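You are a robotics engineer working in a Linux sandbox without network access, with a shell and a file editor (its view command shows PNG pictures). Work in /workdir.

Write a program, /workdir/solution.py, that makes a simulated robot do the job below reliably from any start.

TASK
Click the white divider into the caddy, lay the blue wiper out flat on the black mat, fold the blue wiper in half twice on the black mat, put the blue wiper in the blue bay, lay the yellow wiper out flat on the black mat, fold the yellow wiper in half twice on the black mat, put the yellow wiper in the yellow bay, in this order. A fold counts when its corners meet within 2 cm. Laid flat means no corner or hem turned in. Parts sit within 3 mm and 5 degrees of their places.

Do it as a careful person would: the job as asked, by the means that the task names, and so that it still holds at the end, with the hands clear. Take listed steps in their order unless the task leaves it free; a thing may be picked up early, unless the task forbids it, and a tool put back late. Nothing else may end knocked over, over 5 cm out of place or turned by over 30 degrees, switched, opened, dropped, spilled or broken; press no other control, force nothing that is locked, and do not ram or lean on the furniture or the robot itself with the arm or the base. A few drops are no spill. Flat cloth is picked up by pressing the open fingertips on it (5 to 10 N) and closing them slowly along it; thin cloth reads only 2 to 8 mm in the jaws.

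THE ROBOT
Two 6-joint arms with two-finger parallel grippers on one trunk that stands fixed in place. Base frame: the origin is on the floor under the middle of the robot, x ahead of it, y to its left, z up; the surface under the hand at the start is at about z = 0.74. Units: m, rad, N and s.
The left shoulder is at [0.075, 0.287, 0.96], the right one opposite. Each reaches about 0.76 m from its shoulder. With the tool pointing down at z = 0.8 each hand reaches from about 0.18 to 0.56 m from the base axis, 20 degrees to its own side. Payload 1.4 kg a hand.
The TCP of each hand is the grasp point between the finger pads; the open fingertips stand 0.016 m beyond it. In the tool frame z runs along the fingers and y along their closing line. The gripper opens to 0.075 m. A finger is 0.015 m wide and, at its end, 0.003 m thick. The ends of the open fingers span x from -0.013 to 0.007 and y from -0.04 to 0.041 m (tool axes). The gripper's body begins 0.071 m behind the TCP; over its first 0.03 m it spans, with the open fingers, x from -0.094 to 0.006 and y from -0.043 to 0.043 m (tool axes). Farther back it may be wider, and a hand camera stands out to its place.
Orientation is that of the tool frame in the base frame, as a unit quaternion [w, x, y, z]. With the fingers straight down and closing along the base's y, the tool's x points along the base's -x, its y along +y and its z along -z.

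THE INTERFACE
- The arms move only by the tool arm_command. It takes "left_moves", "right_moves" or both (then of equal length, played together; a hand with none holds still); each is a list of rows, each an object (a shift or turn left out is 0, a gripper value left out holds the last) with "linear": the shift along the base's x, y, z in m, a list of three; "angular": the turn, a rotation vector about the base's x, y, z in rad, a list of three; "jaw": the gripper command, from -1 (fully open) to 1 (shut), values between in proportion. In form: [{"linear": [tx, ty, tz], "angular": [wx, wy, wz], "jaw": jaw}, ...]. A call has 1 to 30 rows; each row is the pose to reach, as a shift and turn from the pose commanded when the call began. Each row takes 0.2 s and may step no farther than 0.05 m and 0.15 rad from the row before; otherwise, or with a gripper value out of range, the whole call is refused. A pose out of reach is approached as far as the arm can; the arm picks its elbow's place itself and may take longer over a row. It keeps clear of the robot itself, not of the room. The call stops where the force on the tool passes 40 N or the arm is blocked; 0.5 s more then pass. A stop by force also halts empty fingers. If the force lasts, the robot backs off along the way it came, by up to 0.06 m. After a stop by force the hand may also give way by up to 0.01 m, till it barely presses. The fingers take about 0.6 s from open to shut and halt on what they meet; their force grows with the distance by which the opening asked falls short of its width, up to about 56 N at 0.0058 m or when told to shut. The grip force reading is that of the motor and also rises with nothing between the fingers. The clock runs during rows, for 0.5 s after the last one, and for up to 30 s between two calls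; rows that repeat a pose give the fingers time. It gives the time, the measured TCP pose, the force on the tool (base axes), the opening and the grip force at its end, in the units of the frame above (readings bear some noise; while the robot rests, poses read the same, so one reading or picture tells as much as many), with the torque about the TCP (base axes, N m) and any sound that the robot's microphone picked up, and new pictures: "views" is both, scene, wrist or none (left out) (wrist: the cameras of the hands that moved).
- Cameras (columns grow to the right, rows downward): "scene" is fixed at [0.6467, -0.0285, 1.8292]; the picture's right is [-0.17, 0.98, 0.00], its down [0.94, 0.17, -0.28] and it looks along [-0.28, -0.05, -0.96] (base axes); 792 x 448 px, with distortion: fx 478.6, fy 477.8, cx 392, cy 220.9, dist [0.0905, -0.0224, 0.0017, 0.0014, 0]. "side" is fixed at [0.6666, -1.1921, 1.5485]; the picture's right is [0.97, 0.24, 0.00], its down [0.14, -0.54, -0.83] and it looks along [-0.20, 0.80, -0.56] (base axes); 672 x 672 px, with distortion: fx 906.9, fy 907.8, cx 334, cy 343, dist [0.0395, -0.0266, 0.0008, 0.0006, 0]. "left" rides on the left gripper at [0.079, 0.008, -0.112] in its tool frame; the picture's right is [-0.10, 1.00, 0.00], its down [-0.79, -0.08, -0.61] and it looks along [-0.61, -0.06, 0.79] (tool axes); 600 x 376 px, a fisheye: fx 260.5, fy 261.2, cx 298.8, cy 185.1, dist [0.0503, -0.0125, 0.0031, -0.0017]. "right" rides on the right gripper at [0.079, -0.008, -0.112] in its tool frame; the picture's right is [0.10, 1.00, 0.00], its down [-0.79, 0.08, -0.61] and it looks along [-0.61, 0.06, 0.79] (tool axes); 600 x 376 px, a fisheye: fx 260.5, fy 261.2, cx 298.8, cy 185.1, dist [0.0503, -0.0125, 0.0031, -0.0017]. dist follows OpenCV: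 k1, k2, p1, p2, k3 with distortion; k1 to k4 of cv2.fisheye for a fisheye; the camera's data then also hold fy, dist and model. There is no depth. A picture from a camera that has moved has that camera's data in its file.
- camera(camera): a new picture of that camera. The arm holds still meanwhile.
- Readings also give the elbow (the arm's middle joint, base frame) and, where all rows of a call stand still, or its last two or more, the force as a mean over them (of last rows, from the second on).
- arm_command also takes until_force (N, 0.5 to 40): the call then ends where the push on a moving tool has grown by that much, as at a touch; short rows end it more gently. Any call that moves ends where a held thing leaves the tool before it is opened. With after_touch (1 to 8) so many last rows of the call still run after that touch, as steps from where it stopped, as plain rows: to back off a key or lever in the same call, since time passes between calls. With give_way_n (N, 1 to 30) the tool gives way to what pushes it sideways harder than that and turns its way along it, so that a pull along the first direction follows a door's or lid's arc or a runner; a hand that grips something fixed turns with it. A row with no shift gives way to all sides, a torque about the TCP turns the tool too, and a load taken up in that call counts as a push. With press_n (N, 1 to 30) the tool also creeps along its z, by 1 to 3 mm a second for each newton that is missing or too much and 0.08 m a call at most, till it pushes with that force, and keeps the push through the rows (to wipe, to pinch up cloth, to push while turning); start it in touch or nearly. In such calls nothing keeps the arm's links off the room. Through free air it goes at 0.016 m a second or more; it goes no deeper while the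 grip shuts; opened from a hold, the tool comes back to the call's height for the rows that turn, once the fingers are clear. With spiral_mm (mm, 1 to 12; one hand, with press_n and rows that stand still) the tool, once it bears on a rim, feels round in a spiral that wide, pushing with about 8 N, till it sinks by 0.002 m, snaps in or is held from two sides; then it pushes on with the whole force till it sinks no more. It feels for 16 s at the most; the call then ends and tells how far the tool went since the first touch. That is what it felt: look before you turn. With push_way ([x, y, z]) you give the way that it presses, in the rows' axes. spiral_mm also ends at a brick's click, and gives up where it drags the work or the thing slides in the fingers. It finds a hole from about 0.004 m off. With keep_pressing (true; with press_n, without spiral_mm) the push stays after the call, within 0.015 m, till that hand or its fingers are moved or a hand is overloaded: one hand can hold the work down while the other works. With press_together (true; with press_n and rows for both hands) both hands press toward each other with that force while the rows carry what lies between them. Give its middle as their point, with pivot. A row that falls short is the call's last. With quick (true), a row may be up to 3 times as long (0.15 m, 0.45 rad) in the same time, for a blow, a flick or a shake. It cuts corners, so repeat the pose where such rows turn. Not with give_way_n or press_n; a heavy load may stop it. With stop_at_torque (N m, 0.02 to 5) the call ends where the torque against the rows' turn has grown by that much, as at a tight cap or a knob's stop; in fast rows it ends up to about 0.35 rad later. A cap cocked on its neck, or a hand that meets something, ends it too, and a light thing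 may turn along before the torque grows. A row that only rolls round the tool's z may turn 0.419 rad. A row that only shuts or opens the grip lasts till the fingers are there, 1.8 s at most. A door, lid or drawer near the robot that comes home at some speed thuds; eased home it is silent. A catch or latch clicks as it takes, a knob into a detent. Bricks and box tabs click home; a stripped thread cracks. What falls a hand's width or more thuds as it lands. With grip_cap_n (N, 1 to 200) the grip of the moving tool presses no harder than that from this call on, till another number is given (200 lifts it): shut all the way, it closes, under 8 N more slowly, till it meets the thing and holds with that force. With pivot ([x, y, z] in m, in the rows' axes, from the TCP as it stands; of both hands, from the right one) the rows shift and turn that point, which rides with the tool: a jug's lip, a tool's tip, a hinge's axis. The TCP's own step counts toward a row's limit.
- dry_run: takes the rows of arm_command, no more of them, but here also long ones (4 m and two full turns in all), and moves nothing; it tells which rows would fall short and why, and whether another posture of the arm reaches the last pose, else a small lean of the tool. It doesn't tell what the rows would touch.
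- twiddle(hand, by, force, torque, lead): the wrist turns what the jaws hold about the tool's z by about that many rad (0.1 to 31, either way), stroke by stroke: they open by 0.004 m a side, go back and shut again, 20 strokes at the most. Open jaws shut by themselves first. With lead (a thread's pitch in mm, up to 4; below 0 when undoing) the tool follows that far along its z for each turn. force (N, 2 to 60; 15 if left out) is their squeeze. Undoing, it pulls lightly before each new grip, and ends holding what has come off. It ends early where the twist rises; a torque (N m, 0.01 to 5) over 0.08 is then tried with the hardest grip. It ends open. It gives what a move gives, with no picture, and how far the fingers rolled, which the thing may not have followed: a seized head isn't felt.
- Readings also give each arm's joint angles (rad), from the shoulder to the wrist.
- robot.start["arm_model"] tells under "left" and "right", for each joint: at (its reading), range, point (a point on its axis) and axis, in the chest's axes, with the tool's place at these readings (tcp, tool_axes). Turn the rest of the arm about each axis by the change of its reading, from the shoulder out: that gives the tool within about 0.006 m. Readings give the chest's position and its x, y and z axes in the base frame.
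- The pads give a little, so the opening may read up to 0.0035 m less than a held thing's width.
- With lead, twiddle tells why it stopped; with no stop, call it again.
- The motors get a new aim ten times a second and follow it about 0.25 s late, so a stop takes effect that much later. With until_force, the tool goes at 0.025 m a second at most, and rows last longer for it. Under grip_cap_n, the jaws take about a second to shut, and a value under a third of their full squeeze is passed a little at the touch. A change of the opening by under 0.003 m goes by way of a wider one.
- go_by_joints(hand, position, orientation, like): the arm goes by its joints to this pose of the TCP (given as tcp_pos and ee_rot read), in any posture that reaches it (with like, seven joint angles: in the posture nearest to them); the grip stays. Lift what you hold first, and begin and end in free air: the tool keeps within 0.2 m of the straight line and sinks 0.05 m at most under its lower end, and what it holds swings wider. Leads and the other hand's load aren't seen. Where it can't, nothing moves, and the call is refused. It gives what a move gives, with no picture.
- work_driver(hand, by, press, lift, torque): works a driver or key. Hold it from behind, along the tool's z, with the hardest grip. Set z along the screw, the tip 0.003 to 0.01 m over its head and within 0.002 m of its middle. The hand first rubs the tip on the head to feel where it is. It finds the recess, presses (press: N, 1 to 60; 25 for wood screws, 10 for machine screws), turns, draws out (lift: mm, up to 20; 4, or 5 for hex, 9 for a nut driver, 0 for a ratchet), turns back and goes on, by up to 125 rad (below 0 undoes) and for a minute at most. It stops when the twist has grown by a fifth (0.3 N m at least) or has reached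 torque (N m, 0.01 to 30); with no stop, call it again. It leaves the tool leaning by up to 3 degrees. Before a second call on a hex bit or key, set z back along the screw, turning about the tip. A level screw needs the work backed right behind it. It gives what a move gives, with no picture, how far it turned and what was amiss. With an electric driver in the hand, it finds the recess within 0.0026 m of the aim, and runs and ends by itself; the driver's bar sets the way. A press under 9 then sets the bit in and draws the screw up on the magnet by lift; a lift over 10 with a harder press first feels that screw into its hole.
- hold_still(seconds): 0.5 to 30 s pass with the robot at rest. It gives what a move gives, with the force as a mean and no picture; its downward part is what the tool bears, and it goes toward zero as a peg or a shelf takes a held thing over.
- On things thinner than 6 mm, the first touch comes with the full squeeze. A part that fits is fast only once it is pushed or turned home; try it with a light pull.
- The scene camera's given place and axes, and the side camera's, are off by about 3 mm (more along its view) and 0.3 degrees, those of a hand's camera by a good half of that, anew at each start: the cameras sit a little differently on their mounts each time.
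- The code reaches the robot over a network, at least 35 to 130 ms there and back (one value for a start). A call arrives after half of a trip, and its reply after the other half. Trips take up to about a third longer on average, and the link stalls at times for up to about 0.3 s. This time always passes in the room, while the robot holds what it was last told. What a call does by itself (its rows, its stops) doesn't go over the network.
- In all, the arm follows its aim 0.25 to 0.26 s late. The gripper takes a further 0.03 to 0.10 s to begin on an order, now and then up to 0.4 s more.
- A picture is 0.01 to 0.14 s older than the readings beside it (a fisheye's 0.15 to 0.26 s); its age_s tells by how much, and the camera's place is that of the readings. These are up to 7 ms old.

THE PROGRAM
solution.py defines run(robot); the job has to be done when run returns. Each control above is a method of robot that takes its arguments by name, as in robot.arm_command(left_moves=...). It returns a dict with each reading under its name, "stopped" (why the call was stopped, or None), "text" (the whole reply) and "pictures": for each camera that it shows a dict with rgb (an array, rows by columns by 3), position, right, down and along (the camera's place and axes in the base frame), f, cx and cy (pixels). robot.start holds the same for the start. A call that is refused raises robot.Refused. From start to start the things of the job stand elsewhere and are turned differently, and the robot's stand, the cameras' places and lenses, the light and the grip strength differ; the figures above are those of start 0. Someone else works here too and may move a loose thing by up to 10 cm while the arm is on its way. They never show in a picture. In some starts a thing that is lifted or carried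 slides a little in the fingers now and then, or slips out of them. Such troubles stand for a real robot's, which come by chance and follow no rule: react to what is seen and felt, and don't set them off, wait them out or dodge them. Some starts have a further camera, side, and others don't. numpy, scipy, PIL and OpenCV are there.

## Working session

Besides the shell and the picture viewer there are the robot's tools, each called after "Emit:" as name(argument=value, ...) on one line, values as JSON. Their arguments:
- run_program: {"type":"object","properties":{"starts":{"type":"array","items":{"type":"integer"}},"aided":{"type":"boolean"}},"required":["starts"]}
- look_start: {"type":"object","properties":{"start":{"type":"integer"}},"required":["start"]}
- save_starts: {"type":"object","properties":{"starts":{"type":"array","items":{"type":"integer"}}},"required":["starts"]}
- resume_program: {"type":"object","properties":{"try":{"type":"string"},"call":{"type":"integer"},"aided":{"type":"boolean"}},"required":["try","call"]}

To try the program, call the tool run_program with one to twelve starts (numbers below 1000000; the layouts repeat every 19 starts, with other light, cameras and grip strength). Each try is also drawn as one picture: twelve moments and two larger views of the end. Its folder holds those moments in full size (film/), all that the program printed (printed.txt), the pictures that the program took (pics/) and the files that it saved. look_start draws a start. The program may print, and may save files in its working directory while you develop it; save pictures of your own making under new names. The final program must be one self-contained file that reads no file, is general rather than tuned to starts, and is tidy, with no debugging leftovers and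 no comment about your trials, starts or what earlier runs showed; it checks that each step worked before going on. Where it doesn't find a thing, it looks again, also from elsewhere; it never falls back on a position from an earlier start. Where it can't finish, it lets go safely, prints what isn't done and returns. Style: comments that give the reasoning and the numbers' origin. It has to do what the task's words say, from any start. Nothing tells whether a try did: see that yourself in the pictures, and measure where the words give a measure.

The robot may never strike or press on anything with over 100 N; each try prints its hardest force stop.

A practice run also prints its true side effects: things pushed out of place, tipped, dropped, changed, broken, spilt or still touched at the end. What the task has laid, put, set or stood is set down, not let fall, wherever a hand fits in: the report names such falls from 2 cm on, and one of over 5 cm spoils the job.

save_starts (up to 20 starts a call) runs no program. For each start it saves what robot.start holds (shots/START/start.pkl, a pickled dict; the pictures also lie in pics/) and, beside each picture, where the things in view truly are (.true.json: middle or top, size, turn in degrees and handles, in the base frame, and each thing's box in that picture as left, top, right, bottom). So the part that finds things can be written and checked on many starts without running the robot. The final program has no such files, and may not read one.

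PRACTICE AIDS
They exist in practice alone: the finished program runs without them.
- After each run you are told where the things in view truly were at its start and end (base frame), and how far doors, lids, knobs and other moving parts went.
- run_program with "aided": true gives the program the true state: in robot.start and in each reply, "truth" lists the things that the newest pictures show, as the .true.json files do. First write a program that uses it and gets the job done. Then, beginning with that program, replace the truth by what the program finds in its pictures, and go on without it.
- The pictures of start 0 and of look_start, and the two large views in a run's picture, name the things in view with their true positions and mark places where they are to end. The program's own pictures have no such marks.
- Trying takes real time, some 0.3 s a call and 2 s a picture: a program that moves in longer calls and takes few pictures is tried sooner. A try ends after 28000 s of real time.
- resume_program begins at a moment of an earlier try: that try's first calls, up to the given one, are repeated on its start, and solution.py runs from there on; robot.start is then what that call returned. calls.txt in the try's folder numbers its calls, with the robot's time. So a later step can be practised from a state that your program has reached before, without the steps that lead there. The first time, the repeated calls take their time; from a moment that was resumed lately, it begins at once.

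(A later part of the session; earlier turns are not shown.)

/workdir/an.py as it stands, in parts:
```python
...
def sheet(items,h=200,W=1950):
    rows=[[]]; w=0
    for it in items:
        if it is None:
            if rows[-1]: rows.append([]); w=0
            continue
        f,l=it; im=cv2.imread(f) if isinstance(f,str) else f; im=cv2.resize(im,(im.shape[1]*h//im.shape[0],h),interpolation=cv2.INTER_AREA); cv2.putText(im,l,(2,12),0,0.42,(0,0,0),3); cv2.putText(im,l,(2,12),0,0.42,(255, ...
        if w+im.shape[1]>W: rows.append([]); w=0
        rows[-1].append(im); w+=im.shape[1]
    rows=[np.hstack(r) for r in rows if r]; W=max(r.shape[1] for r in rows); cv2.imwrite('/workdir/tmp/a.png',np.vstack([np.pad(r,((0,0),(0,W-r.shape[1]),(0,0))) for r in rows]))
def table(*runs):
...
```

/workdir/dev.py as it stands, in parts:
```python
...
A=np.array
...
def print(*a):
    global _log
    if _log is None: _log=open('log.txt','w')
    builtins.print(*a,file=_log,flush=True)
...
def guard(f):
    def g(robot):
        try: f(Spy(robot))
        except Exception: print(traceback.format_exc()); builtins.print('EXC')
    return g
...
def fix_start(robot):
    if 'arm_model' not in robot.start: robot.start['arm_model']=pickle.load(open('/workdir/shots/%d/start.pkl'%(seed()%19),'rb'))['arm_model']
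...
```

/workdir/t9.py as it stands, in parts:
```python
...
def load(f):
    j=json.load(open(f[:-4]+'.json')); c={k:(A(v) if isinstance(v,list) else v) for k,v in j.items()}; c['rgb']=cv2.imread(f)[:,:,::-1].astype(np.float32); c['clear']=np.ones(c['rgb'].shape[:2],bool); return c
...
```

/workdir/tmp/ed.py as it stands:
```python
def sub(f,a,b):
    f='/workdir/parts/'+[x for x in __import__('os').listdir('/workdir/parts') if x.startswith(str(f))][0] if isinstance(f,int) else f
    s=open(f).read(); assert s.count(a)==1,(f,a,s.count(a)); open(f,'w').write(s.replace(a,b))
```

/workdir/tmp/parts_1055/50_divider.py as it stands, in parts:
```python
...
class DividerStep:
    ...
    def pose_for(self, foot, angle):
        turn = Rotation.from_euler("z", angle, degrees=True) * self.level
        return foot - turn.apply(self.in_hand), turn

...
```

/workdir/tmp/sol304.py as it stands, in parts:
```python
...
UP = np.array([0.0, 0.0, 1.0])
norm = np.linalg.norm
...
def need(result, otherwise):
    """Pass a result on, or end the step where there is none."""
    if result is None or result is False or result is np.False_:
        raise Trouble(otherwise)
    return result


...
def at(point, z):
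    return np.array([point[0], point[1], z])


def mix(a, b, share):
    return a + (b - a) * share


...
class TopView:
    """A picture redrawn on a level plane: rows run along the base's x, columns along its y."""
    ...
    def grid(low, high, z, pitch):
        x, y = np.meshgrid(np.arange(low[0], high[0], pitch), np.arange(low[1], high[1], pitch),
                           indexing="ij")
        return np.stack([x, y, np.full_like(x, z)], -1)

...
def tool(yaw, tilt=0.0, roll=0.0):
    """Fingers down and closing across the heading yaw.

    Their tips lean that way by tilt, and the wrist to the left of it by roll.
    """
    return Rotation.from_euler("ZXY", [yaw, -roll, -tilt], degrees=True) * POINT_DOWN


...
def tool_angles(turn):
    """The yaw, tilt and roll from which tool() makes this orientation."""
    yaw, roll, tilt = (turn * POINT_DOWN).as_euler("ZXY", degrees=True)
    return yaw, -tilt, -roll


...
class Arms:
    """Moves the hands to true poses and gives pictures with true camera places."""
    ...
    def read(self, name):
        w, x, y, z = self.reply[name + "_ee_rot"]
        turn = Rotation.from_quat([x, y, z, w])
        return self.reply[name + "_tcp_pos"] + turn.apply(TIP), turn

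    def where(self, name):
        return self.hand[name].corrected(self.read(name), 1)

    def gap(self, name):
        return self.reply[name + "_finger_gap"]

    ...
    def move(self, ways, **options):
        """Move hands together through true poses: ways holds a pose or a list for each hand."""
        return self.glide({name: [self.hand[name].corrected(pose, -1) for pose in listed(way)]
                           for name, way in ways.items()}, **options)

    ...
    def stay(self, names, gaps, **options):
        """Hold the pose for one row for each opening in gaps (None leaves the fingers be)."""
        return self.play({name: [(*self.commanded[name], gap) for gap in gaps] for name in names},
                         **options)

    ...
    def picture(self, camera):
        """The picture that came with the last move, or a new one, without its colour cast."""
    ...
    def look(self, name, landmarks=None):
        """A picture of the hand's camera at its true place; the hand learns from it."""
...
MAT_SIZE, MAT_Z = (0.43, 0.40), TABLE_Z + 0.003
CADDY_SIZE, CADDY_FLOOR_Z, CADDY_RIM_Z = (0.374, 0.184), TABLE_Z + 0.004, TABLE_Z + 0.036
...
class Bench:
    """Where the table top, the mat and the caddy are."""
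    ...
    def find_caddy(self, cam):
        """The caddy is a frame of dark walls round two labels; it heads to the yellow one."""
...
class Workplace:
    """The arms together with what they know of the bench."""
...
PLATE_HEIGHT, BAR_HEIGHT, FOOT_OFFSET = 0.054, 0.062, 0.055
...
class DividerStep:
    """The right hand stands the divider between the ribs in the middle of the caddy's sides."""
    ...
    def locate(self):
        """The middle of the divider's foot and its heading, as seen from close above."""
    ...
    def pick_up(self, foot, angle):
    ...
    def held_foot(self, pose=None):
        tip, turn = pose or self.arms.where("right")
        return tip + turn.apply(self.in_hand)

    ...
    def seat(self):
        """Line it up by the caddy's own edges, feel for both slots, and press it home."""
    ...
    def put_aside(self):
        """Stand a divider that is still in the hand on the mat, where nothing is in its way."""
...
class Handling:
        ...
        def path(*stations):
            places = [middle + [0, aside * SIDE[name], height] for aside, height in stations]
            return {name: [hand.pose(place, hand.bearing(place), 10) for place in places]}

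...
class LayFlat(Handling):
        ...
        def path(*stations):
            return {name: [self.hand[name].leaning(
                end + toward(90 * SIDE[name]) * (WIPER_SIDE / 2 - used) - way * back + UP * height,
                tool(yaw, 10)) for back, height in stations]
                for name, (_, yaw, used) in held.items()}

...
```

```bash
cd /workdir; cat parts/50_divider.py; cut -c1-260 runs/304_start280/calls.txt; ls runs/304_start280/pics | grep png | tr '\n' ' '; ls runs/304_start285/pics | grep scene.png | tr '\n' ' '
```

```text
# ----------------------------------------------------------------------------------------------
# The divider: a 3 mm plate on two feet, with a grip bar on the middle of its upper edge.
# ----------------------------------------------------------------------------------------------

PLATE_HEIGHT, BAR_HEIGHT, FOOT_OFFSET = 0.054, 0.062, 0.055


def whiteness(rgb):
    """Higher on the divider, even in the hand's shadow, than on the table or the mat."""
    red, green, blue = np.moveaxis(np.log(rgb + 15), -1, 0)
    return green + 2 * np.minimum(red - green, 0.05) - 2 * np.maximum(np.abs(red - blue) - 0.3, 0)


def find_bar(cam, bench, ruled_out=()):
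    """The top of the standing divider's 80 by 14 mm bar and its heading, or None."""
    def streak(view):
        white = whiteness(view.rgb)
        free = morph(view.seen, cv2.MORPH_ERODE, round(0.012 / view.pitch))
        free &= ~morph(coloured(view.rgb), cv2.MORPH_DILATE, round(0.006 / view.pitch))
        free &= depth_inside(bench.table, view.points) > 0.04
        free &= depth_inside(bench.caddy_outline(), view.points) < 0  # its lettering would match
        for place in ruled_out:
            free &= norm(view.points - place, axis=-1) > 0.04

        def score(mean):
            sides = [mean(white, (0.018, 0.003), ahead, 0.004 * side)
                     - mean(white, (0.018, 0.005), ahead, 0.012 * side)
                     for ahead in (-0.029, -0.01, 0.01, 0.029) for side in (1, -1)]
            ends = [sum(mean(white, (0.01, 0.003), 0.033 * end, 0.004 * side)
                        - mean(white, (0.008, 0.003), 0.044 * end, 0.005 * side)
                        for side in (1, -1)) / 2 for end in (1, -1)]
            return free * np.maximum(sides + 2 * ends, 0).prod(0) ** (1 / 12)
        return score

    view = TopView(cam, BENCH_LOW, BENCH_HIGH, TABLE_Z + BAR_HEIGHT - 0.001, 0.003)
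    top, angle, _ = seek(view, streak(view), range(-90, 90, 9))
    view = TopView(cam, top - 0.07, top + 0.07, top[2], 0.001)
    top, angle, contrast = seek(view, streak(view), angle + np.arange(-7, 7.1))
    print("TEST bar", top, angle, contrast)
    return (top, angle) if contrast > 0.2 else None


def find_plate(cam, middle, angle, reach=0.012, least=0.27):
    """The middle of the divider's lower edge and its heading, from a guess at both, or None.

    The rear foot lies straight under the hand's camera, out of the hand's shadow. It tells the
    place along the plate; the plate's upper edge above it tells the place across, and the turn.
    """
    foot = middle - toward(angle) * FOOT_OFFSET
    low, high = (TopView(cam, foot - reach - 0.025, foot + reach + 0.025, foot[2] + z, 0.0004)
                 for z in (0.002, PLATE_HEIGHT))
    white, light = whiteness(low.rgb), np.log(high.rgb[..., 0] + 15)

    def score(mean):
        lugs = [mean(white, (0.004, 0.005), 0.0055 * end, 0.009 * side)
                - mean(white, (0.004, 0.005), 0.0105 * end, 0.009 * side)
                for end in (1, -1) for side in (1, -1)]
        ridge = [mean(light, (0.016, 0.003), ahead) - mean(light, (0.016, 0.002), ahead, aside)
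                 for ahead in (-0.008, 0.008) for aside in (-0.003, 0.003)]
        near = norm((low.points - foot)[..., :2], axis=-1) < reach
        return near * np.maximum(lugs + ridge, 0).prod(0) ** (1 / 8)

    foot, angle, contrast = seek(low, score, angle + np.arange(-6, 6.1, 1))
    print("TEST plate", (at(foot + toward(angle) * FOOT_OFFSET, middle[2]) - middle) * 1e3, angle, contrast)
    return (at(foot + toward(angle) * FOOT_OFFSET, middle[2]), angle) if contrast > least else None


class DividerStep:
    """The right hand stands the divider between the ribs in the middle of the caddy's sides."""

    GRIP_DEPTH = 0.028  # the pads still cover the 16 mm bar after it has slid by a centimetre
    CARRY_HEIGHT = 0.056  # 20 mm over the caddy's rim
    GAP = 0.036

    def __init__(self, work):
        self.work, self.arms, self.bench = work, work.arms, work.bench
        self.hand = work.arms.hand["right"]
        self.ruled_out = []
        self.in_hand = self.level = None
        self.clicked = False

    def run(self):
        for _ in range(6):
            try:
                self.pick_up(*self.locate())
                self.seat()
                self.let_go()
                if not self.clicked:
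                    self.check()
                return
            except Trouble as trouble:
                print(f"Divider: {trouble}; starting over.")
                self.put_aside()
        raise Trouble("the divider is not clicked in")

    def locate(self):
        """The middle of the divider's foot and its heading, as seen from close above."""
        self.bench.find_caddy(self.work.overview())
        for cam in self.work.viewpoints("right"):
            found = find_bar(cam, self.bench, self.ruled_out)
            if found:
                break
        top, angle = need(found, "it is nowhere to be seen standing")
        bearing = self.hand.bearing(top)
        found = at(top, self.bench.ground(top)), bearing + wrap(angle - bearing, 180)
        self.ruled_out = self.ruled_out[-1:] + [top]
        for height in (0.05, 0.012):
            over = self.hand.pose(found[0] + (BAR_HEIGHT + height) * UP, found[1])
            need(self.arms.travel({"right": over}, gap=self.GAP, views="wrist"), "out of reach")
            found = need(find_plate(self.arms.look("right"), *found, 0.018), "it is not there")
        self.ruled_out = []
        return found

    def pick_up(self, foot, angle):
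        arms, grip = self.arms, foot + (BAR_HEIGHT - self.GRIP_DEPTH) * UP
        turn = self.hand.pose(grip + self.CARRY_HEIGHT * UP, angle)[1]
        need(arms.move({"right": (grip, turn)}, speed=0.05, rest=1), "the hand was blocked")
        arms.stay(["right"], [0.025, 0.016, 0, 0, 0], views="wrist")
        need(0.01 < arms.gap("right") < 0.017, "the fingers missed its bar")
        cam = arms.look("right")
        foot, angle = find_plate(cam, foot, angle) or (foot, angle)
        tip, turn = cam["hand"]
        self.in_hand = turn.inv().apply(foot - tip)
        self.level = tool(0, tool_angles(turn)[1])
        arms.move({"right": (tip + self.CARRY_HEIGHT * UP, turn)}, speed=0.08, views="wrist")
        self.see_held(arms.look("right"))

    def held_foot(self, pose=None):
        tip, turn = pose or self.arms.where("right")
        return tip + turn.apply(self.in_hand)

    def pose_for(self, foot, angle):
        turn = Rotation.from_euler("z", angle, degrees=True) * self.level
        return foot - turn.apply(self.in_hand), turn

    def see_held(self, cam):
        """Where the held divider's foot is. Askew by 5 degrees, it would show 4 mm aside."""
        need(self.arms.gap("right") > 0.01, "it slipped out")
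        held, angle = self.held_foot(cam["hand"]), tool_angles(cam["hand"][1])[0]
        foot, _ = need(find_plate(cam, held, angle, least=0.15), "it has slid in the fingers")
        slid = (foot - held) @ toward(angle)  # the pads leave it no play across
        need(abs(slid) < 0.005, "it has slid in the fingers")
        return held + slid * toward(angle)

    def seat(self):
        """Line it up by the caddy's own edges, feel for both slots, and press it home."""
        arms, bench = self.arms, self.bench
        goal = at(bench.caddy, CADDY_RIM_Z + 0.014)
        angle = max((wrap(bench.caddy_angle + s) for s in (90, -90)),
                    key=lambda a: self.hand.posture(*self.pose_for(goal, a))[0] - a / 1000)
        high = self.pose_for(at(goal, TABLE_Z + self.CARRY_HEIGHT), angle)
        for _ in range(3):
            need(arms.move({"right": high}, speed=0.1, views="wrist"), "the way was blocked")
            for looks_left in range(5, -1, -1):
                cam = arms.look("right", bench.caddy_landmarks)
                need(cam["located"], "the caddy is not where it was")
                miss = goal - self.see_held(cam)
                if norm(miss[:2]) < 0.001 or not looks_left:
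                    break
                tip, turn = arms.commanded["right"]
                arms.glide({"right": (tip + miss, high[1] * cam["hand"][1].inv() * turn)},
                           views="wrist")
            if self.press_home():
                return
        raise Trouble("it does not go into the slots")

    def press_home(self):
        arms, heard = self.arms, ""
        for rows, options in ((7, dict(press_n=4)), (10, dict(press_n=15, spiral_mm=5))):
            arms.stay(["right"], [None] * rows, **options)
            heard += arms.heard()
        if self.held_foot()[2] > CADDY_FLOOR_Z + 0.012 and not heard:
            return False  # still on the rim, where a harder push would only skew it
        arms.stay(["right"], [None] * 8, press_n=20)
        print("TEST depth", self.held_foot()[2] - CADDY_FLOOR_Z, heard, arms.heard())
        self.clicked = "snap" in heard + arms.heard()
        return self.clicked or self.held_foot()[2] < CADDY_FLOOR_Z + 0.001

    def let_go(self):
        """Take the push off first, or the hand would drop as its fingers open."""
        tip, turn = self.arms.commanded["right"]
        self.arms.play({"right": [(tip + 0.003 * UP, turn, gap)
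                                  for gap in (None, None, 0.02, 0.04, 0.04)]})
        self.arms.rise(["right"], 0.045, speed=0.08, views="wrist")
        self.in_hand = None

    def check(self):
        """Where it went down without a click to be heard, the hand's camera has to tell."""
        cam = self.arms.look("right", self.bench.caddy_landmarks)
        angle = tool_angles(self.arms.where("right")[1])[0]
        foot, angle = need(find_plate(cam, self.bench.caddy, angle, least=0.15),
                           "it is not in its slots")
        need(norm(foot - self.bench.caddy) < 0.005
             and abs(wrap(angle - self.bench.caddy_angle - 90, 180)) < 5, "it sits askew")

    def put_aside(self):
        """Stand a divider that is still in the hand on the mat, where nothing is in its way."""
        arms = self.arms
        if self.in_hand is not None and arms.gap("right") > 0.01:
            spot = at(mix(self.bench.mat, self.hand.base, 0.2), MAT_Z)
            arms.rise(["right"], TABLE_Z + 0.08 - self.held_foot()[2], speed=0.08, rest=1)
            arms.move({"right": [self.pose_for(spot + z * UP, 0) for z in (0.08, 0.025)]},
                      speed=0.08)
            arms.stay(["right"], [None] * 15, press_n=5)  # this also rights it in the fingers
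        if arms.gap("right") < 0.02:
            self.let_go()


1 4.0 s arm_command
2 5.0 s camera
3 9.0 s camera
4 12.4 s camera
5 21.3 s arm_command
6 24.3 s arm_command
7 26.6 s arm_command
8 28.8 s arm_command
9 31.4 s arm_command
10 35.8 s arm_command
11 37.7 s arm_command
12 39.6 s arm_command
13 42.0 s arm_command
14 47.4 s arm_command
15 49.5 s arm_command
16 51.5 s arm_command
17 53.2 s arm_command
18 57.2 s arm_command
19 61.3 s camera
20 73.1 s arm_command
21 79.7 s arm_command
22 80.7 s arm_command
23 83.8 s camera
24 93.4 s arm_command
25 98.9 s arm_command
26 102.6 s camera
27 113.7 s arm_command
28 120.3 s arm_command
29 121.3 s arm_command
30 125.3 s camera
31 135.7 s arm_command
32 142.2 s arm_command
33 143.0 s arm_command
34 146.1 s camera
35 155.8 s arm_command
36 157.7 s arm_command
37 162.1 s arm_command
000_left.png 000_right.png 000_scene.png 000_side.png 001_scene.png 002_scene.png 003_scene.png 004_scene.png 005_right.png 007_right.png 010_right.png 011_right.png 012_right.png 014_right.png 015_right.png 020_right.png 022_right.png 024_scene.png 025_scene.png 030_scene.png 031_scene.png 032_right.png 034_scene.png 035_scene.png 040_scene.png 041_scene.png 045_scene.png 046_scene.png 047_right.png 000_scene.png 001_scene.png 002_scene.png 003_scene.png 004_scene.png 023_scene.png 038_scene.png 053_scene.png 067_scene.png 081_scene.png 088_scene.png 096_scene.png 103_scene.png 109_scene.png 121_scene.png 133_scene.png 145_scene.png 146_scene.png 157_scene.png 163_scene.png 164_scene.png 176_scene.png 188_scene.png 199_scene.png 205_scene.png 212_scene.png 225_scene.png 231_scene.png 242_scene.png 253_scene.png 259_scene.png 270_scene.png 271_scene.png 281_scene.png 287_scene.png 288_scene.png 307_scene.png 308_scene.png 316_scene.png 327_scene.png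 337_scene.png 348_scene.png 354_scene.png 361_scene.png 367_scene.png 373_scene.png 374_scene.png 384_scene.png 390_scene.png 391_scene.png 409_scene.png 
```

View /workdir/runs/304_start280/film.png

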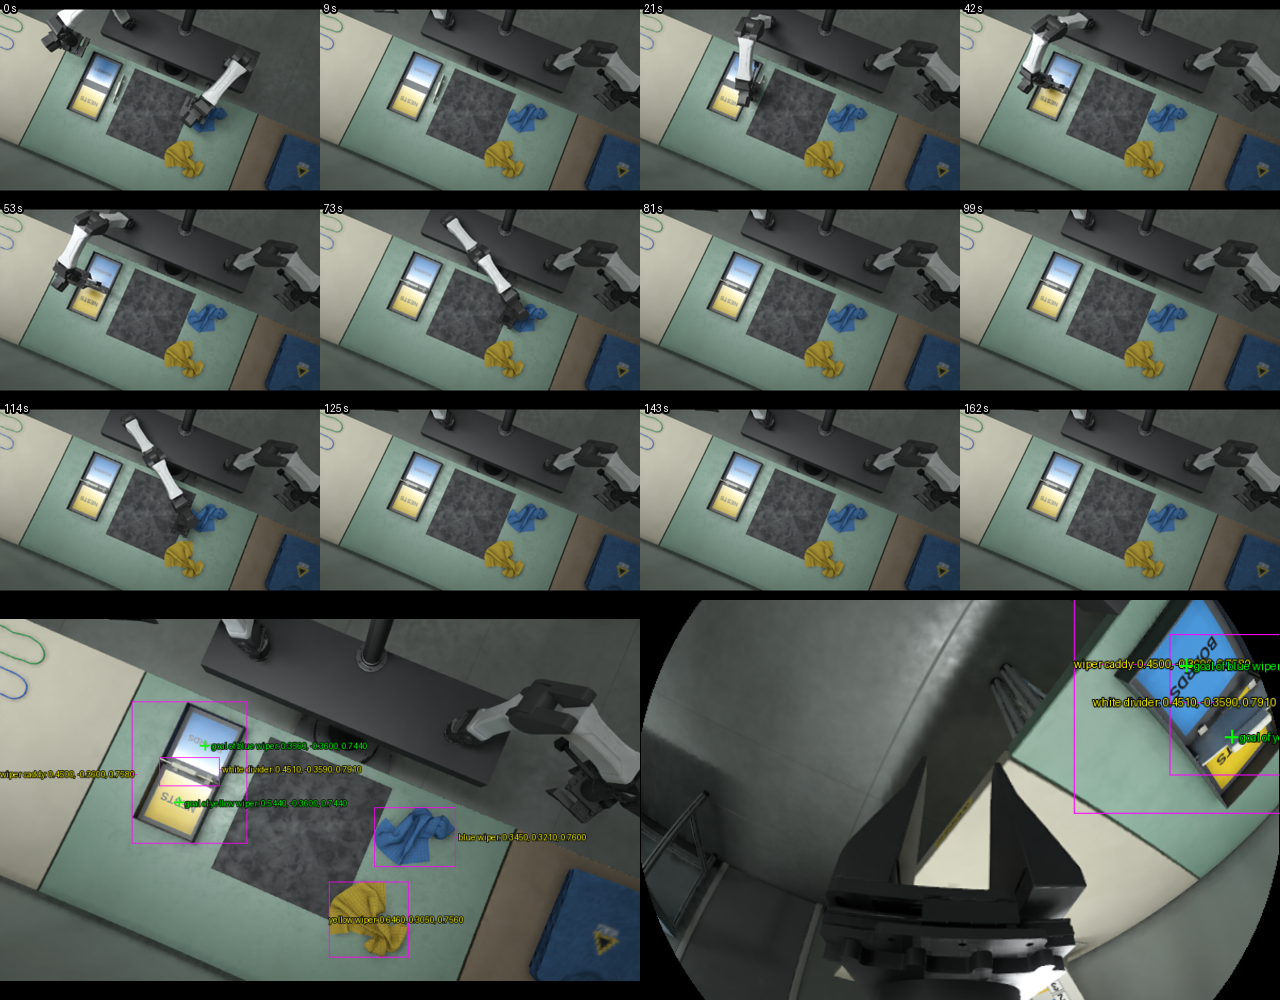

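```bash
cd /workdir; cat parts/40_bench.py
```

```text
# ----------------------------------------------------------------------------------------------
# The rigid things on the bench. Their sizes were measured on the parts themselves.
# ----------------------------------------------------------------------------------------------

MAT_SIZE, MAT_Z = (0.43, 0.40), TABLE_Z + 0.003
CADDY_SIZE, CADDY_FLOOR_Z, CADDY_RIM_Z = (0.374, 0.184), TABLE_Z + 0.004, TABLE_Z + 0.036
LABEL_SIZE, LABEL_Z = (0.15, 0.15), TABLE_Z + 0.007  # one on each bay's floor
BAYS = {"blue": -0.096, "yellow": 0.096}  # from the caddy's middle along its length
BENCH_LOW, BENCH_HIGH = (0.1, -0.85), (1.0, 0.8)  # a little more than the two arms can reach
PARKED = {name: (np.array([0.11, 0.57 * SIDE[name], 0.93]), tool(65 * SIDE[name]))
          for name in HANDS}  # beside the robot, where no arm hides the bench


def seek(view, score, angles):
    """Place, heading and value of the best match of a pattern of rectangles.

    score(mean) gives the pattern's value at each cell, where mean(image, size, ahead, aside)
    is the image's mean over a rectangle that lies so far from the cell in the pattern's axes.
    """
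    def mean(image, size, ahead=0.0, aside=0.0):
        cells = int(np.hypot(abs(ahead) + size[0] / 2, abs(aside) + size[1] / 2) / view.pitch) + 1
        x, y = np.mgrid[-cells:cells + 1, -cells:cells + 1] * view.pitch
        c, s, _ = toward(angle)
        inside = np.minimum(size[0] / 2 - np.abs(c * x + s * y - ahead),
                            size[1] / 2 - np.abs(c * y - s * x - aside))
        kernel = np.clip(inside / view.pitch + 0.5, 0, 1)
        return cv2.filter2D(image.astype(np.float32), -1, kernel / kernel.sum())

    best = (None, None, -np.inf)
    for angle in angles:
        value = score(mean)
        cell = np.unravel_index(value.argmax(), value.shape)
        if value[cell] > best[2]:
            best = (view.points[cell], float(angle), float(value[cell]))
    return best


def morph(mask, operation, cells):
    disc = cv2.getStructuringElement(cv2.MORPH_ELLIPSE, (2 * cells + 1,) * 2)
    return cv2.morphologyEx(mask.astype(np.uint8), operation, disc) > 0


def fit_level(cam, edges, middle, reaches=(6, 4, 3, 2)):
    """How far edges must be shifted and turned about middle to fit, and how many then do."""
    def model(x):
        return displaced(cam, -np.array([0, 0, x[2], x[0], x[1], 0]), middle + at(x, 0)), edges

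    x, _, fitted = fit_edges(model, edge_layers(cam), np.zeros(3),
                             np.diag([0.02, 0.02, 0.1]) ** 2, reaches)
    return at(x, 0), np.degrees(x[2]), fitted


class Bench:
    """Where the table top, the mat and the caddy are."""

    def __init__(self, cam):
        view = TopView(cam, BENCH_LOW, BENCH_HIGH, MAT_Z, 0.005)
        green = morph(greenish(view.rgb, 0.06) & view.seen, cv2.MORPH_OPEN, 2)
        if green.sum() * view.pitch ** 2 < 0.1:
            raise Trouble("the table top is not in view")
        dark = (view.rgb.max(-1) < 0.65 * np.median(view.rgb[green, 1])) & view.seen
        dark = np.where(coloured(view.rgb), 0.7, dark)  # a wiper may be lying on it
        rim = np.add(MAT_SIZE, 0.1)
        middle, angle, _ = seek(view, lambda mean: mean(dark, MAT_SIZE) + 2 * mean(green, rim)
                                - 2 * mean(green, MAT_SIZE), range(-90, 90, 3))
        shift, turn, fitted = fit_level(cam, self._mat_edges(middle, angle), middle)
        if len(fitted) < 80:  # of about 200 points round the mat
            raise Trouble("the mat is not in view")
        self.mat, self.mat_angle = middle + shift, angle + turn
        self.mat_outline = rectangle(self.mat, *MAT_SIZE, self.mat_angle)
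        self.table, table_edges = self._table(cam, view.points, green)
        self.fixed_edges = np.vstack([self._mat_edges(self.mat, self.mat_angle), *table_edges])
        self.caddy = self.caddy_angle = None
        self.empty_bays = list(BAYS)

    @staticmethod
    def _mat_edges(middle, angle):
        return edge_points(rectangle(middle, *MAT_SIZE, angle), False, GREEN_EDGE, 0.008)

    @staticmethod
    def _table(cam, points, green):
        """The outline of the table that the robot faces, and those of its sides that show."""
        spans = [values[counts > 0.25 * counts.max()][[0, -1]] for values, counts in
                 ((points[:, 0, 0], green.sum(1)), (points[0, :, 1], green.sum(0)))]
        outline = rectangle(at(np.mean(spans, 1), TABLE_Z), *np.ptp(spans, axis=1), 0)
        edges, sides = edge_points(outline, True, TABLE_RIM, 0.015), []
        for quarter in range(4):
            side = edges[edges[:, 3:6] @ toward(90 * quarter) > 0.9]
            pivot = side[:, :3].mean(0)
            shift, turn, fitted = fit_level(cam, side, pivot)
            spin = Rotation.from_euler("z", turn, degrees=True)
            side[:, :3] = pivot + shift + spin.apply(side[:, :3] - pivot)
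            if len(fitted) >= 20:
                sides.append(side[fitted.min():fitted.max() + 1])
        return outline, sides

    def caddy_edges(self, middle, angle, eye):
        """The caddy's outline and its labels' borders, so far as the walls let eye see them."""
        middle = at(middle, LABEL_Z)
        walls = edge_points(rectangle(middle, *CADDY_SIZE, angle), False, GREEN_EDGE, 0.008)
        from_outside = ((eye - walls[:, :3]) * walls[:, 3:6]).sum(1) > 0
        walls[:, 2] = np.where(from_outside, TABLE_Z, CADDY_RIM_Z)
        bare = [rectangle(middle + BAYS[colour] * toward(angle), *LABEL_SIZE, angle)
                for colour in self.empty_bays]
        labels = np.reshape([edge_points(label, True, LABEL_EDGE, 0.005) for label in bare],
                            (-1, walls.shape[1]))
        at_rim = mix(labels[:, :3], eye, (CADDY_RIM_Z - LABEL_Z) / (eye[2] - LABEL_Z))
        in_sight = depth_inside(rectangle(middle, *CADDY_SIZE, angle), at_rim) > 0.007
        return np.vstack([walls, labels[in_sight]])

    def find_caddy(self, cam):
        """The caddy is a frame of dark walls round two labels; it heads to the yellow one."""
        view = TopView(cam, BENCH_LOW, BENCH_HIGH, mix(TABLE_Z, CADDY_RIM_Z, 0.5), 0.005)
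        light = np.log(view.rgb.max(-1) + 20)
        light[~view.seen] = np.median(light[view.seen])
        label = coloured(view.rgb) | (view.rgb.max(-1) > 200)  # glare bleaches it
        length, width = CADDY_SIZE

        def frame(mean):
            def wall(size, ahead, aside):
                inner, on, outer = (mean(light, size, ahead + d * np.sign(ahead),
                                         aside + d * np.sign(aside)) for d in (-0.04, -0.004, 0.02))
                return np.clip(np.minimum(inner, outer) - on, 0, 0.5)
            walls = sum(wall((0.008, 0.12), s * length, 0) + wall((0.3, 0.008), 0, s * width)
                        for s in (0.5, -0.5))
            bays = np.minimum(*(mean(label, LABEL_SIZE, ahead) for ahead in BAYS.values()))
            return walls / 2 + np.minimum(bays, 0.5)

        middle, angle, value = seek(view, frame, range(-90, 90, 3))
        print("TEST frame", round(value, 2))
        if value < 0.8:  # four plain walls give 1, and two labels 0.5
            raise Trouble("the caddy is not in view")
        middle = at(middle, CADDY_FLOOR_Z)
        warmth = (view.rgb[..., 0] - view.rgb[..., 2]) * np.sign((view.points - middle)
                                                                 @ toward(angle))
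        if warmth[depth_inside(rectangle(middle, *CADDY_SIZE, angle), view.points) > 0].sum() < 0:
            angle = wrap(angle + 180)
        shift, turn, _ = fit_level(cam, self.caddy_edges(middle, angle, cam["position"]), middle)
        self.caddy, self.caddy_angle = middle + shift, angle + turn

    def caddy_outline(self):
        return rectangle(self.caddy, *CADDY_SIZE, self.caddy_angle)

    def bay(self, colour):
        return self.caddy + toward(self.caddy_angle) * BAYS[colour]

    def ground(self, point):
        if depth_inside(self.caddy_outline(), point) > 0:
            return LABEL_Z
        return MAT_Z if depth_inside(self.mat_outline, point) > 0 else TABLE_Z

    def caddy_landmarks(self, eye):
        return self.caddy_edges(self.caddy, self.caddy_angle, eye)

    def landmarks(self, eye):
        return np.vstack([self.fixed_edges, self.caddy_landmarks(eye)])


class Workplace:
    """The arms together with what they know of the bench."""

    def __init__(self, robot):
        self.arms = Arms(robot)
        self.bench = Bench(self.overview())
        self.arms.grey_patch = TopView.grid(self.bench.mat - 0.14, self.bench.mat + 0.14, MAT_Z,
                                            0.005)
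        cam = self.overview()  # now without its colour cast
        self.bench = Bench(cam)
        self.bench.find_caddy(cam)
        self.arms.landmarks = self.bench.landmarks

    def park(self, names=HANDS, views=None):
        away = {name: PARKED[name] for name in names
                if norm(self.arms.where(name)[0] - PARKED[name][0]) > 0.05}
        if away and not self.arms.travel(away, views=views):
            for name, pose in away.items():
                if not self.arms.travel({name: pose}):
                    self.arms.untangle(name, *pose)

    def overview(self):
        self.park(views="scene")
        return self.arms.picture("scene")

    def viewpoints(self, name):
        """Pictures in which to seek a thing: the scene camera's, then a hand's from high up."""
        yield self.overview()
        for yaw in (0, -45 * SIDE[name], 30 * SIDE[name]):
            tip = at(self.arms.hand[name].base + 0.3 * toward(yaw), TABLE_Z + 0.2)
            self.arms.travel({name: (tip, tool(yaw))}, gap=OPEN, views="wrist")
            yield self.arms.look(name)
```

```bash
cd /workdir/tmp; python3 - <<'E'
from ed import sub
sub(50,"""        self.clicked = False

    def run(self):""","""        self.clicked = self.lost_at_slots = False

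    def run(self):""")
sub(50,"""                self.pick_up(*self.locate())
                self.seat()
                self.let_go()
""","""                if self.lost_at_slots:
                    self.push_in()
                else:
                    self.pick_up(*self.locate())
                    self.seat()
                self.let_go()
""")
sub(50,'''    def let_go(self):
        """Take the push''','''    def push_in(self):
        """Slipped out over its slots, it stands in them: the shut fingers press on its bar."""
        arms, heard, top = self.arms, "", self.bench.caddy + BAR_HEIGHT * UP
        arms.stay(["right"], [0.02, 0.004, 0.004], views="wrist")
        cam = arms.look("right", self.bench.caddy_landmarks)
        over = top + (CADDY_RIM_Z - CADDY_FLOOR_Z) * UP, cam["hand"][1]
        need(cam["located"] and arms.move({"right": over}, speed=0.05), "the way was blocked")
        for force in (8, 20):
            arms.stay(["right"], [None] * 10, press_n=force)
            heard += arms.heard()
            need(arms.where("right")[0][2] > top[2] - 0.008, "it is not in its slots")
        print("TEST pushed", arms.where("right")[0] - top, heard)
        self.clicked = "snap" in heard
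        need(self.clicked or arms.where("right")[0][2] < top[2] + 0.002, "it does not go down")

    def let_go(self):
        """Take the push''')
sub(50,"""        arms = self.arms
        if self.in_hand is not None and arms.gap("right") > 0.01:
""","""        arms, carried = self.arms, self.in_hand is not None
        self.lost_at_slots = (carried and arms.gap("right") <= 0.01
                              and norm((self.held_foot() - self.bench.caddy)[:2]) < 0.012)
        if carried and arms.gap("right") > 0.01:
""")
E
cd ..; cat > solution.py <<'E'
import sys; sys.path.insert(0,'/workdir')
import dev
from dev import *
from PIL import Image
def main(robot):
    fix_start(robot); w=Workplace.__new__(Workplace); w.arms=Arms(robot)
    cam=w.arms.picture('scene'); cam=dict(cam,rgb=np.array(Image.open('/workdir/runs/304_start280/pics/003_scene.png').convert('RGB')).astype(cam['rgb'].dtype))
    for k in list(cam):
        if k not in('rgb','position','right','down','along','f','fy','cx','cy','dist','model'): builtins.print('key',k)
    B=w.bench=Bench(cam); B.find_caddy(cam)
    w.arms.grey_patch=TopView.grid(B.mat-.14,B.mat+.14,MAT_Z,.005); w.arms.landmarks=B.landmarks
    d=DividerStep(w); w.arms.look('right'); w.arms.look('right',B.caddy_landmarks); d.in_hand=A([0,0,0.034]); builtins.print(d.held_foot()-B.caddy,w.arms.gap('right'))
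    d.put_aside(); builtins.print(d.lost_at_slots)
    d.push_in(); d.let_go(); builtins.print('clicked',d.clicked)
run=guard(main)
E
python3 - <<'E'
import cv2,json,numpy as np,sys
sys.path.insert(0,'/workdir')
from dev import *
ims=[]
def tv(d,n,m,r):
    c=json.load(open(f'/workdir/runs/304_start{d}/pics/{n:03d}_scene.json')); c={k:(np.array(v) if isinstance(v,list) else v) for k,v in c.items()}
    c['rgb']=cv2.imread(f'/workdir/runs/304_start{d}/pics/{n:03d}_scene.png')[...,::-1].astype(np.float32)
    m=A(m); v=TopView(c,m-r,m+r,0.746,2*r/260); im=cv2.resize(np.clip(v.rgb*1.2,0,255).astype(np.uint8),(260,260)); cv2.putText(im,str(n),(4,254),0,0.5,(255,255,255),1); return im
for n in (53,67,81,88,96,103,109,121,133,145,157,163,176,188,199,205,212,225,231,242,253,259,270,281,287,307,384,390): ims.append(tv(285,n,[0.44,-0.05 if n!=307 else -0.4,0.746],0.21))
cv2.imwrite('/workdir/tmp/a.png',np.vstack([np.hstack(ims[i:i+7]) for i in range(0,28,7)])[...,::-1])
E
```

```text
Traceback (most recent call last):
  File "<stdin>", line 9, in <module>
  File "<stdin>", line 8, in tv
  File "/workdir/parts/10_geometry.py", line 115, in __init__
    self.seen = sample(cam["clear"].astype(np.float32), pixels) > 0.99
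                       ~~~^^^^^^^^^
KeyError: 'clear'
```

Emit:
resume_program(try="304_start280", call=15)

```text
start 280: the program ran to its end; ended at 67 s after 8 calls; force stops 0; side effects: caddy divider is still touched; picture: runs/305_start280/film.png
truly, at the start (base frame, m): white divider middle [0.412, -0.226, 0.771], turned 3.0 degrees; blue wiper middle [0.345, 0.321, 0.76], its own corners [[0.291, 0.409, 0.741], [0.311, 0.308, 0.741], [0.344, 0.225, 0.741], [0.411, 0.392, 0.743]], 31% lying open; black mat top [0.47, 0.01, 0.743], turned -90.0 degrees; blue bay top [0.356, -0.36, 0.744], turned -90.0 degrees; yellow wiper middle [0.646, 0.305, 0.756], its own corners [[0.602, 0.373, 0.741], [0.701, 0.328, 0.741], [0.721, 0.206, 0.741], [0.52, 0.295, 0.741]], 36% lying open; yellow bay top [0.544, -0.36, 0.744], turned -90.0 degrees; wiper caddy middle [0.45, -0.36, 0.758], turned -90.0 degrees
truly, at the end (base frame, m): white divider middle [0.451, -0.359, 0.791], turned -91.0 degrees; blue wiper middle [0.345, 0.321, 0.76], its own corners [[0.291, 0.409, 0.741], [0.311, 0.308, 0.741], [0.344, 0.225, 0.741], [0.411, 0.392, 0.743]], 31% lying open; black mat top [0.47, 0.01, 0.743], turned -90.0 degrees; blue bay top [0.356, -0.36, 0.744], turned -90.0 degrees; yellow wiper middle [0.646, 0.305, 0.756], its own corners [[0.602, 0.373, 0.741], [0.701, 0.328, 0.741], [0.721, 0.206, 0.741], [0.52, 0.295, 0.741]], 36% lying open; yellow bay top [0.544, -0.36, 0.744], turned -90.0 degrees; wiper caddy middle [0.45, -0.36, 0.758], turned -90.0 degrees
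key age_s
key clear
[-0.0012 -0.0035  0.0481] 0.0002
True
EXC
```

View /workdir/tmp/a.png

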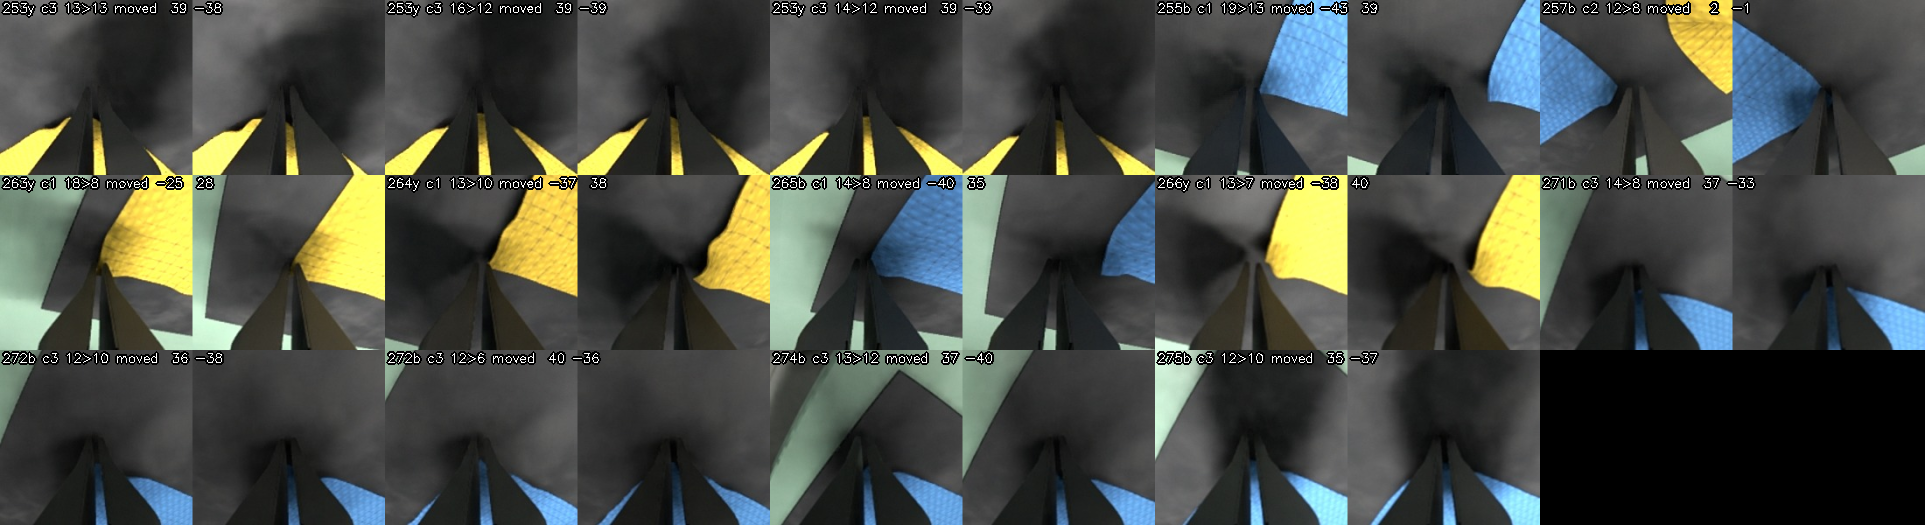

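```bash
cd /workdir; cut -c1-220 runs/305_start280/log.txt
```

```text
TEST frame 1.38
   look r [-1.2 -1.4  0.9] [-4.8 -4.8  2.4] change [-1.2 -1.4  0.9] [-4.8 -4.8  2.4] sd 0.3
   look r [-1.2 -1.4  0.9] [-4.7 -4.7  2.5] change [0. 0. 0.] [0.1 0.1 0.1] sd 0.3
#3 main/put_aside/let_go t57(+7.2) | r [0.4516, -0.3593, 0.8423] F[0.54, -0.21, -0.21] gap 40.0 g0
#4 ut_aside/let_go/rise/glide t58(+1.7) | r [0.4519, -0.3592, 0.8863] F[0.47, -0.2, -1.09] gap 40.0 g0
#5 main/push_in/stay t60(+2.0) | r [0.4516, -0.359, 0.8874] F[1.1, -0.23, -0.53] gap 3.9 g0
   look r [-1.1 -1.4  0.9] [-4.7 -4.6  2.4] change [0.1 0.  0.1] [ 0.2 -0.   0.2] sd 0.6
#6 main/push_in/glide t62(+1.5) | r [0.4522, -0.3568, 0.8545] F[-0.3, -0.8, 1.4] gap 3.9 g0
#7 main/push_in/stay t64(+2.5) | r [0.4533, -0.3563, 0.8381] F[-0.55, -0.82, 5.94] gap 3.9 g0
#8 main/push_in/stay t67(+2.6) | r [0.4531, -0.3561, 0.8365] F[0.0, -4.08, 19.9] gap 3.9 g0
TEST pushed [0.0011 0.     0.017 ] 
Traceback (most recent call last):
  File "/workdir/dev.py", line 37, in g
    try: f(Spy(robot))
         ~^^^^^^^^^^^^
  File "solution.py", line 14, in main
    d.push_in(); d.let_go(); builtins.print('clicked',d.clicked)
    ~~~~~~~~~^^
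  File "/workdir/parts/50_divider.py", line 195, in push_in
    need(self.clicked or arms.where("right")[0][2] < top[2] + 0.002, "it does not go down")
    ~~~~^^^^^^^^^^^^^^^^^^^^^^^^^^^^^^^^^^^^^^^^^^^^^^^^^^^^^^^^^^^^^^^^^^^^^^^^^^^^^^^^^^^
  File "/workdir/parts/10_geometry.py", line 25, in need
    raise Trouble(otherwise)
dev.Trouble: it does not go down
```

```bash
cd /workdir; cp tmp/parts_1055/50_divider.py parts/50_divider.py; cd tmp; python3 - <<'E'
from ed import sub
sub(50,'''    def put_aside(self):
        """Stand a divider that is still in the hand on the mat, where nothing is in its way."""
        arms = self.arms
        if self.in_hand is not None and arms.gap("right") > 0.01:
''','''    def retrieve(self):
        """Slipped out over its slots, it stands somewhere between floor and rim: grip it there."""
        arms, foot = self.arms, at(self.bench.caddy, mix(CADDY_FLOOR_Z, CADDY_RIM_Z, 0.5))
        grip = self.pose_for(foot, tool_angles(arms.where("right")[1])[0])
        arms.stay(["right"], [0.02, self.GAP, self.GAP])
        if arms.move({"right": grip}, speed=0.05, rest=1):
            arms.stay(["right"], [0.025, 0.016, 0, 0, 0])

    def put_aside(self):
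        """Stand a divider that is still in the hand on the mat, where nothing is in its way."""
        arms, carried = self.arms, self.in_hand is not None
        if (carried and arms.gap("right") <= 0.01
                and norm((self.held_foot() - self.bench.caddy)[:2]) < 0.012):
            self.retrieve()
        if carried and 0.01 < arms.gap("right") < 0.02:
''')
E
cd ..; python3 - <<'E'
s=open('solution.py').read()
s=s[:s.index("    d=DividerStep")]+'''    d=DividerStep(w); w.arms.look('right'); w.arms.look('right',B.caddy_landmarks); d.in_hand=A([0,0,0.034]); d.level=tool(0,tool_angles(w.arms.where('right')[1])[1])
    d.put_aside(); d.run(); builtins.print('clicked',d.clicked)
run=guard(main)
'''
open('solution.py','w').write(s)
E
python3 - <<'E'
import cv2,json,numpy as np,sys
sys.path.insert(0,'/workdir')
from dev import *
ims=[]
def tv(d,n,m,r):
    c=json.load(open(f'/workdir/runs/304_start{d}/pics/{n:03d}_scene.json')); c={k:(np.array(v) if isinstance(v,list) else v) for k,v in c.items()}
    c['rgb']=cv2.imread(f'/workdir/runs/304_start{d}/pics/{n:03d}_scene.png')[...,::-1].astype(np.float32); c['clear']=np.ones(c['rgb'].shape[:2],bool)
    m=A(m); v=TopView(c,m-r,m+r,0.746,2*r/260); im=cv2.resize(np.clip(v.rgb*1.2,0,255).astype(np.uint8),(260,260)); cv2.putText(im,str(n),(4,254),0,0.5,(255,255,255),1); return im
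for n in (53,67,81,88,96,103,109,121,133,145,157,163,176,188,199,205,212,225,231,242,253,259,270,281,287,307): ims.append(tv(285,n,[0.44,-0.05 if n!=307 else -0.4,0.746],0.21))
for n in (15,20): ims.append(cv2.resize(cv2.imread(f'/workdir/runs/304_start280/pics/{n:03d}_right.png')[:,112:488,::-1],(260,260)))
cv2.imwrite('/workdir/tmp/a.png',np.vstack([np.hstack(ims[i:i+7]) for i in range(0,28,7)])[...,::-1])
E
```

```text
(no output)
```

Emit:
resume_program(try="304_start280", call=15)

```text
start 280: the program ran to its end; ended at 120 s after 21 calls; force stops 0; side effects: none; picture: runs/306_start280/film.png
truly, at the start (base frame, m): white divider middle [0.412, -0.226, 0.771], turned 3.0 degrees; blue wiper middle [0.345, 0.321, 0.76], its own corners [[0.291, 0.409, 0.741], [0.311, 0.308, 0.741], [0.344, 0.225, 0.741], [0.411, 0.392, 0.743]], 31% lying open; black mat top [0.47, 0.01, 0.743], turned -90.0 degrees; blue bay top [0.356, -0.36, 0.744], turned -90.0 degrees; yellow wiper middle [0.646, 0.305, 0.756], its own corners [[0.602, 0.373, 0.741], [0.701, 0.328, 0.741], [0.721, 0.206, 0.741], [0.52, 0.295, 0.741]], 36% lying open; yellow bay top [0.544, -0.36, 0.744], turned -90.0 degrees; wiper caddy middle [0.45, -0.36, 0.758], turned -90.0 degrees
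truly, at the end (base frame, m): white divider middle [0.45, -0.36, 0.775], turned -90.0 degrees; blue wiper middle [0.345, 0.321, 0.76], its own corners [[0.291, 0.409, 0.741], [0.311, 0.308, 0.741], [0.344, 0.225, 0.741], [0.411, 0.392, 0.743]], 31% lying open; black mat top [0.47, 0.01, 0.743], turned -90.0 degrees; blue bay top [0.356, -0.36, 0.744], turned -90.0 degrees; yellow wiper middle [0.646, 0.305, 0.756], its own corners [[0.602, 0.373, 0.741], [0.701, 0.328, 0.741], [0.721, 0.206, 0.741], [0.52, 0.295, 0.741]], 36% lying open; yellow bay top [0.544, -0.36, 0.744], turned -90.0 degrees; wiper caddy middle [0.45, -0.36, 0.758], turned -90.0 degrees
key age_s
key clear
clicked True
```

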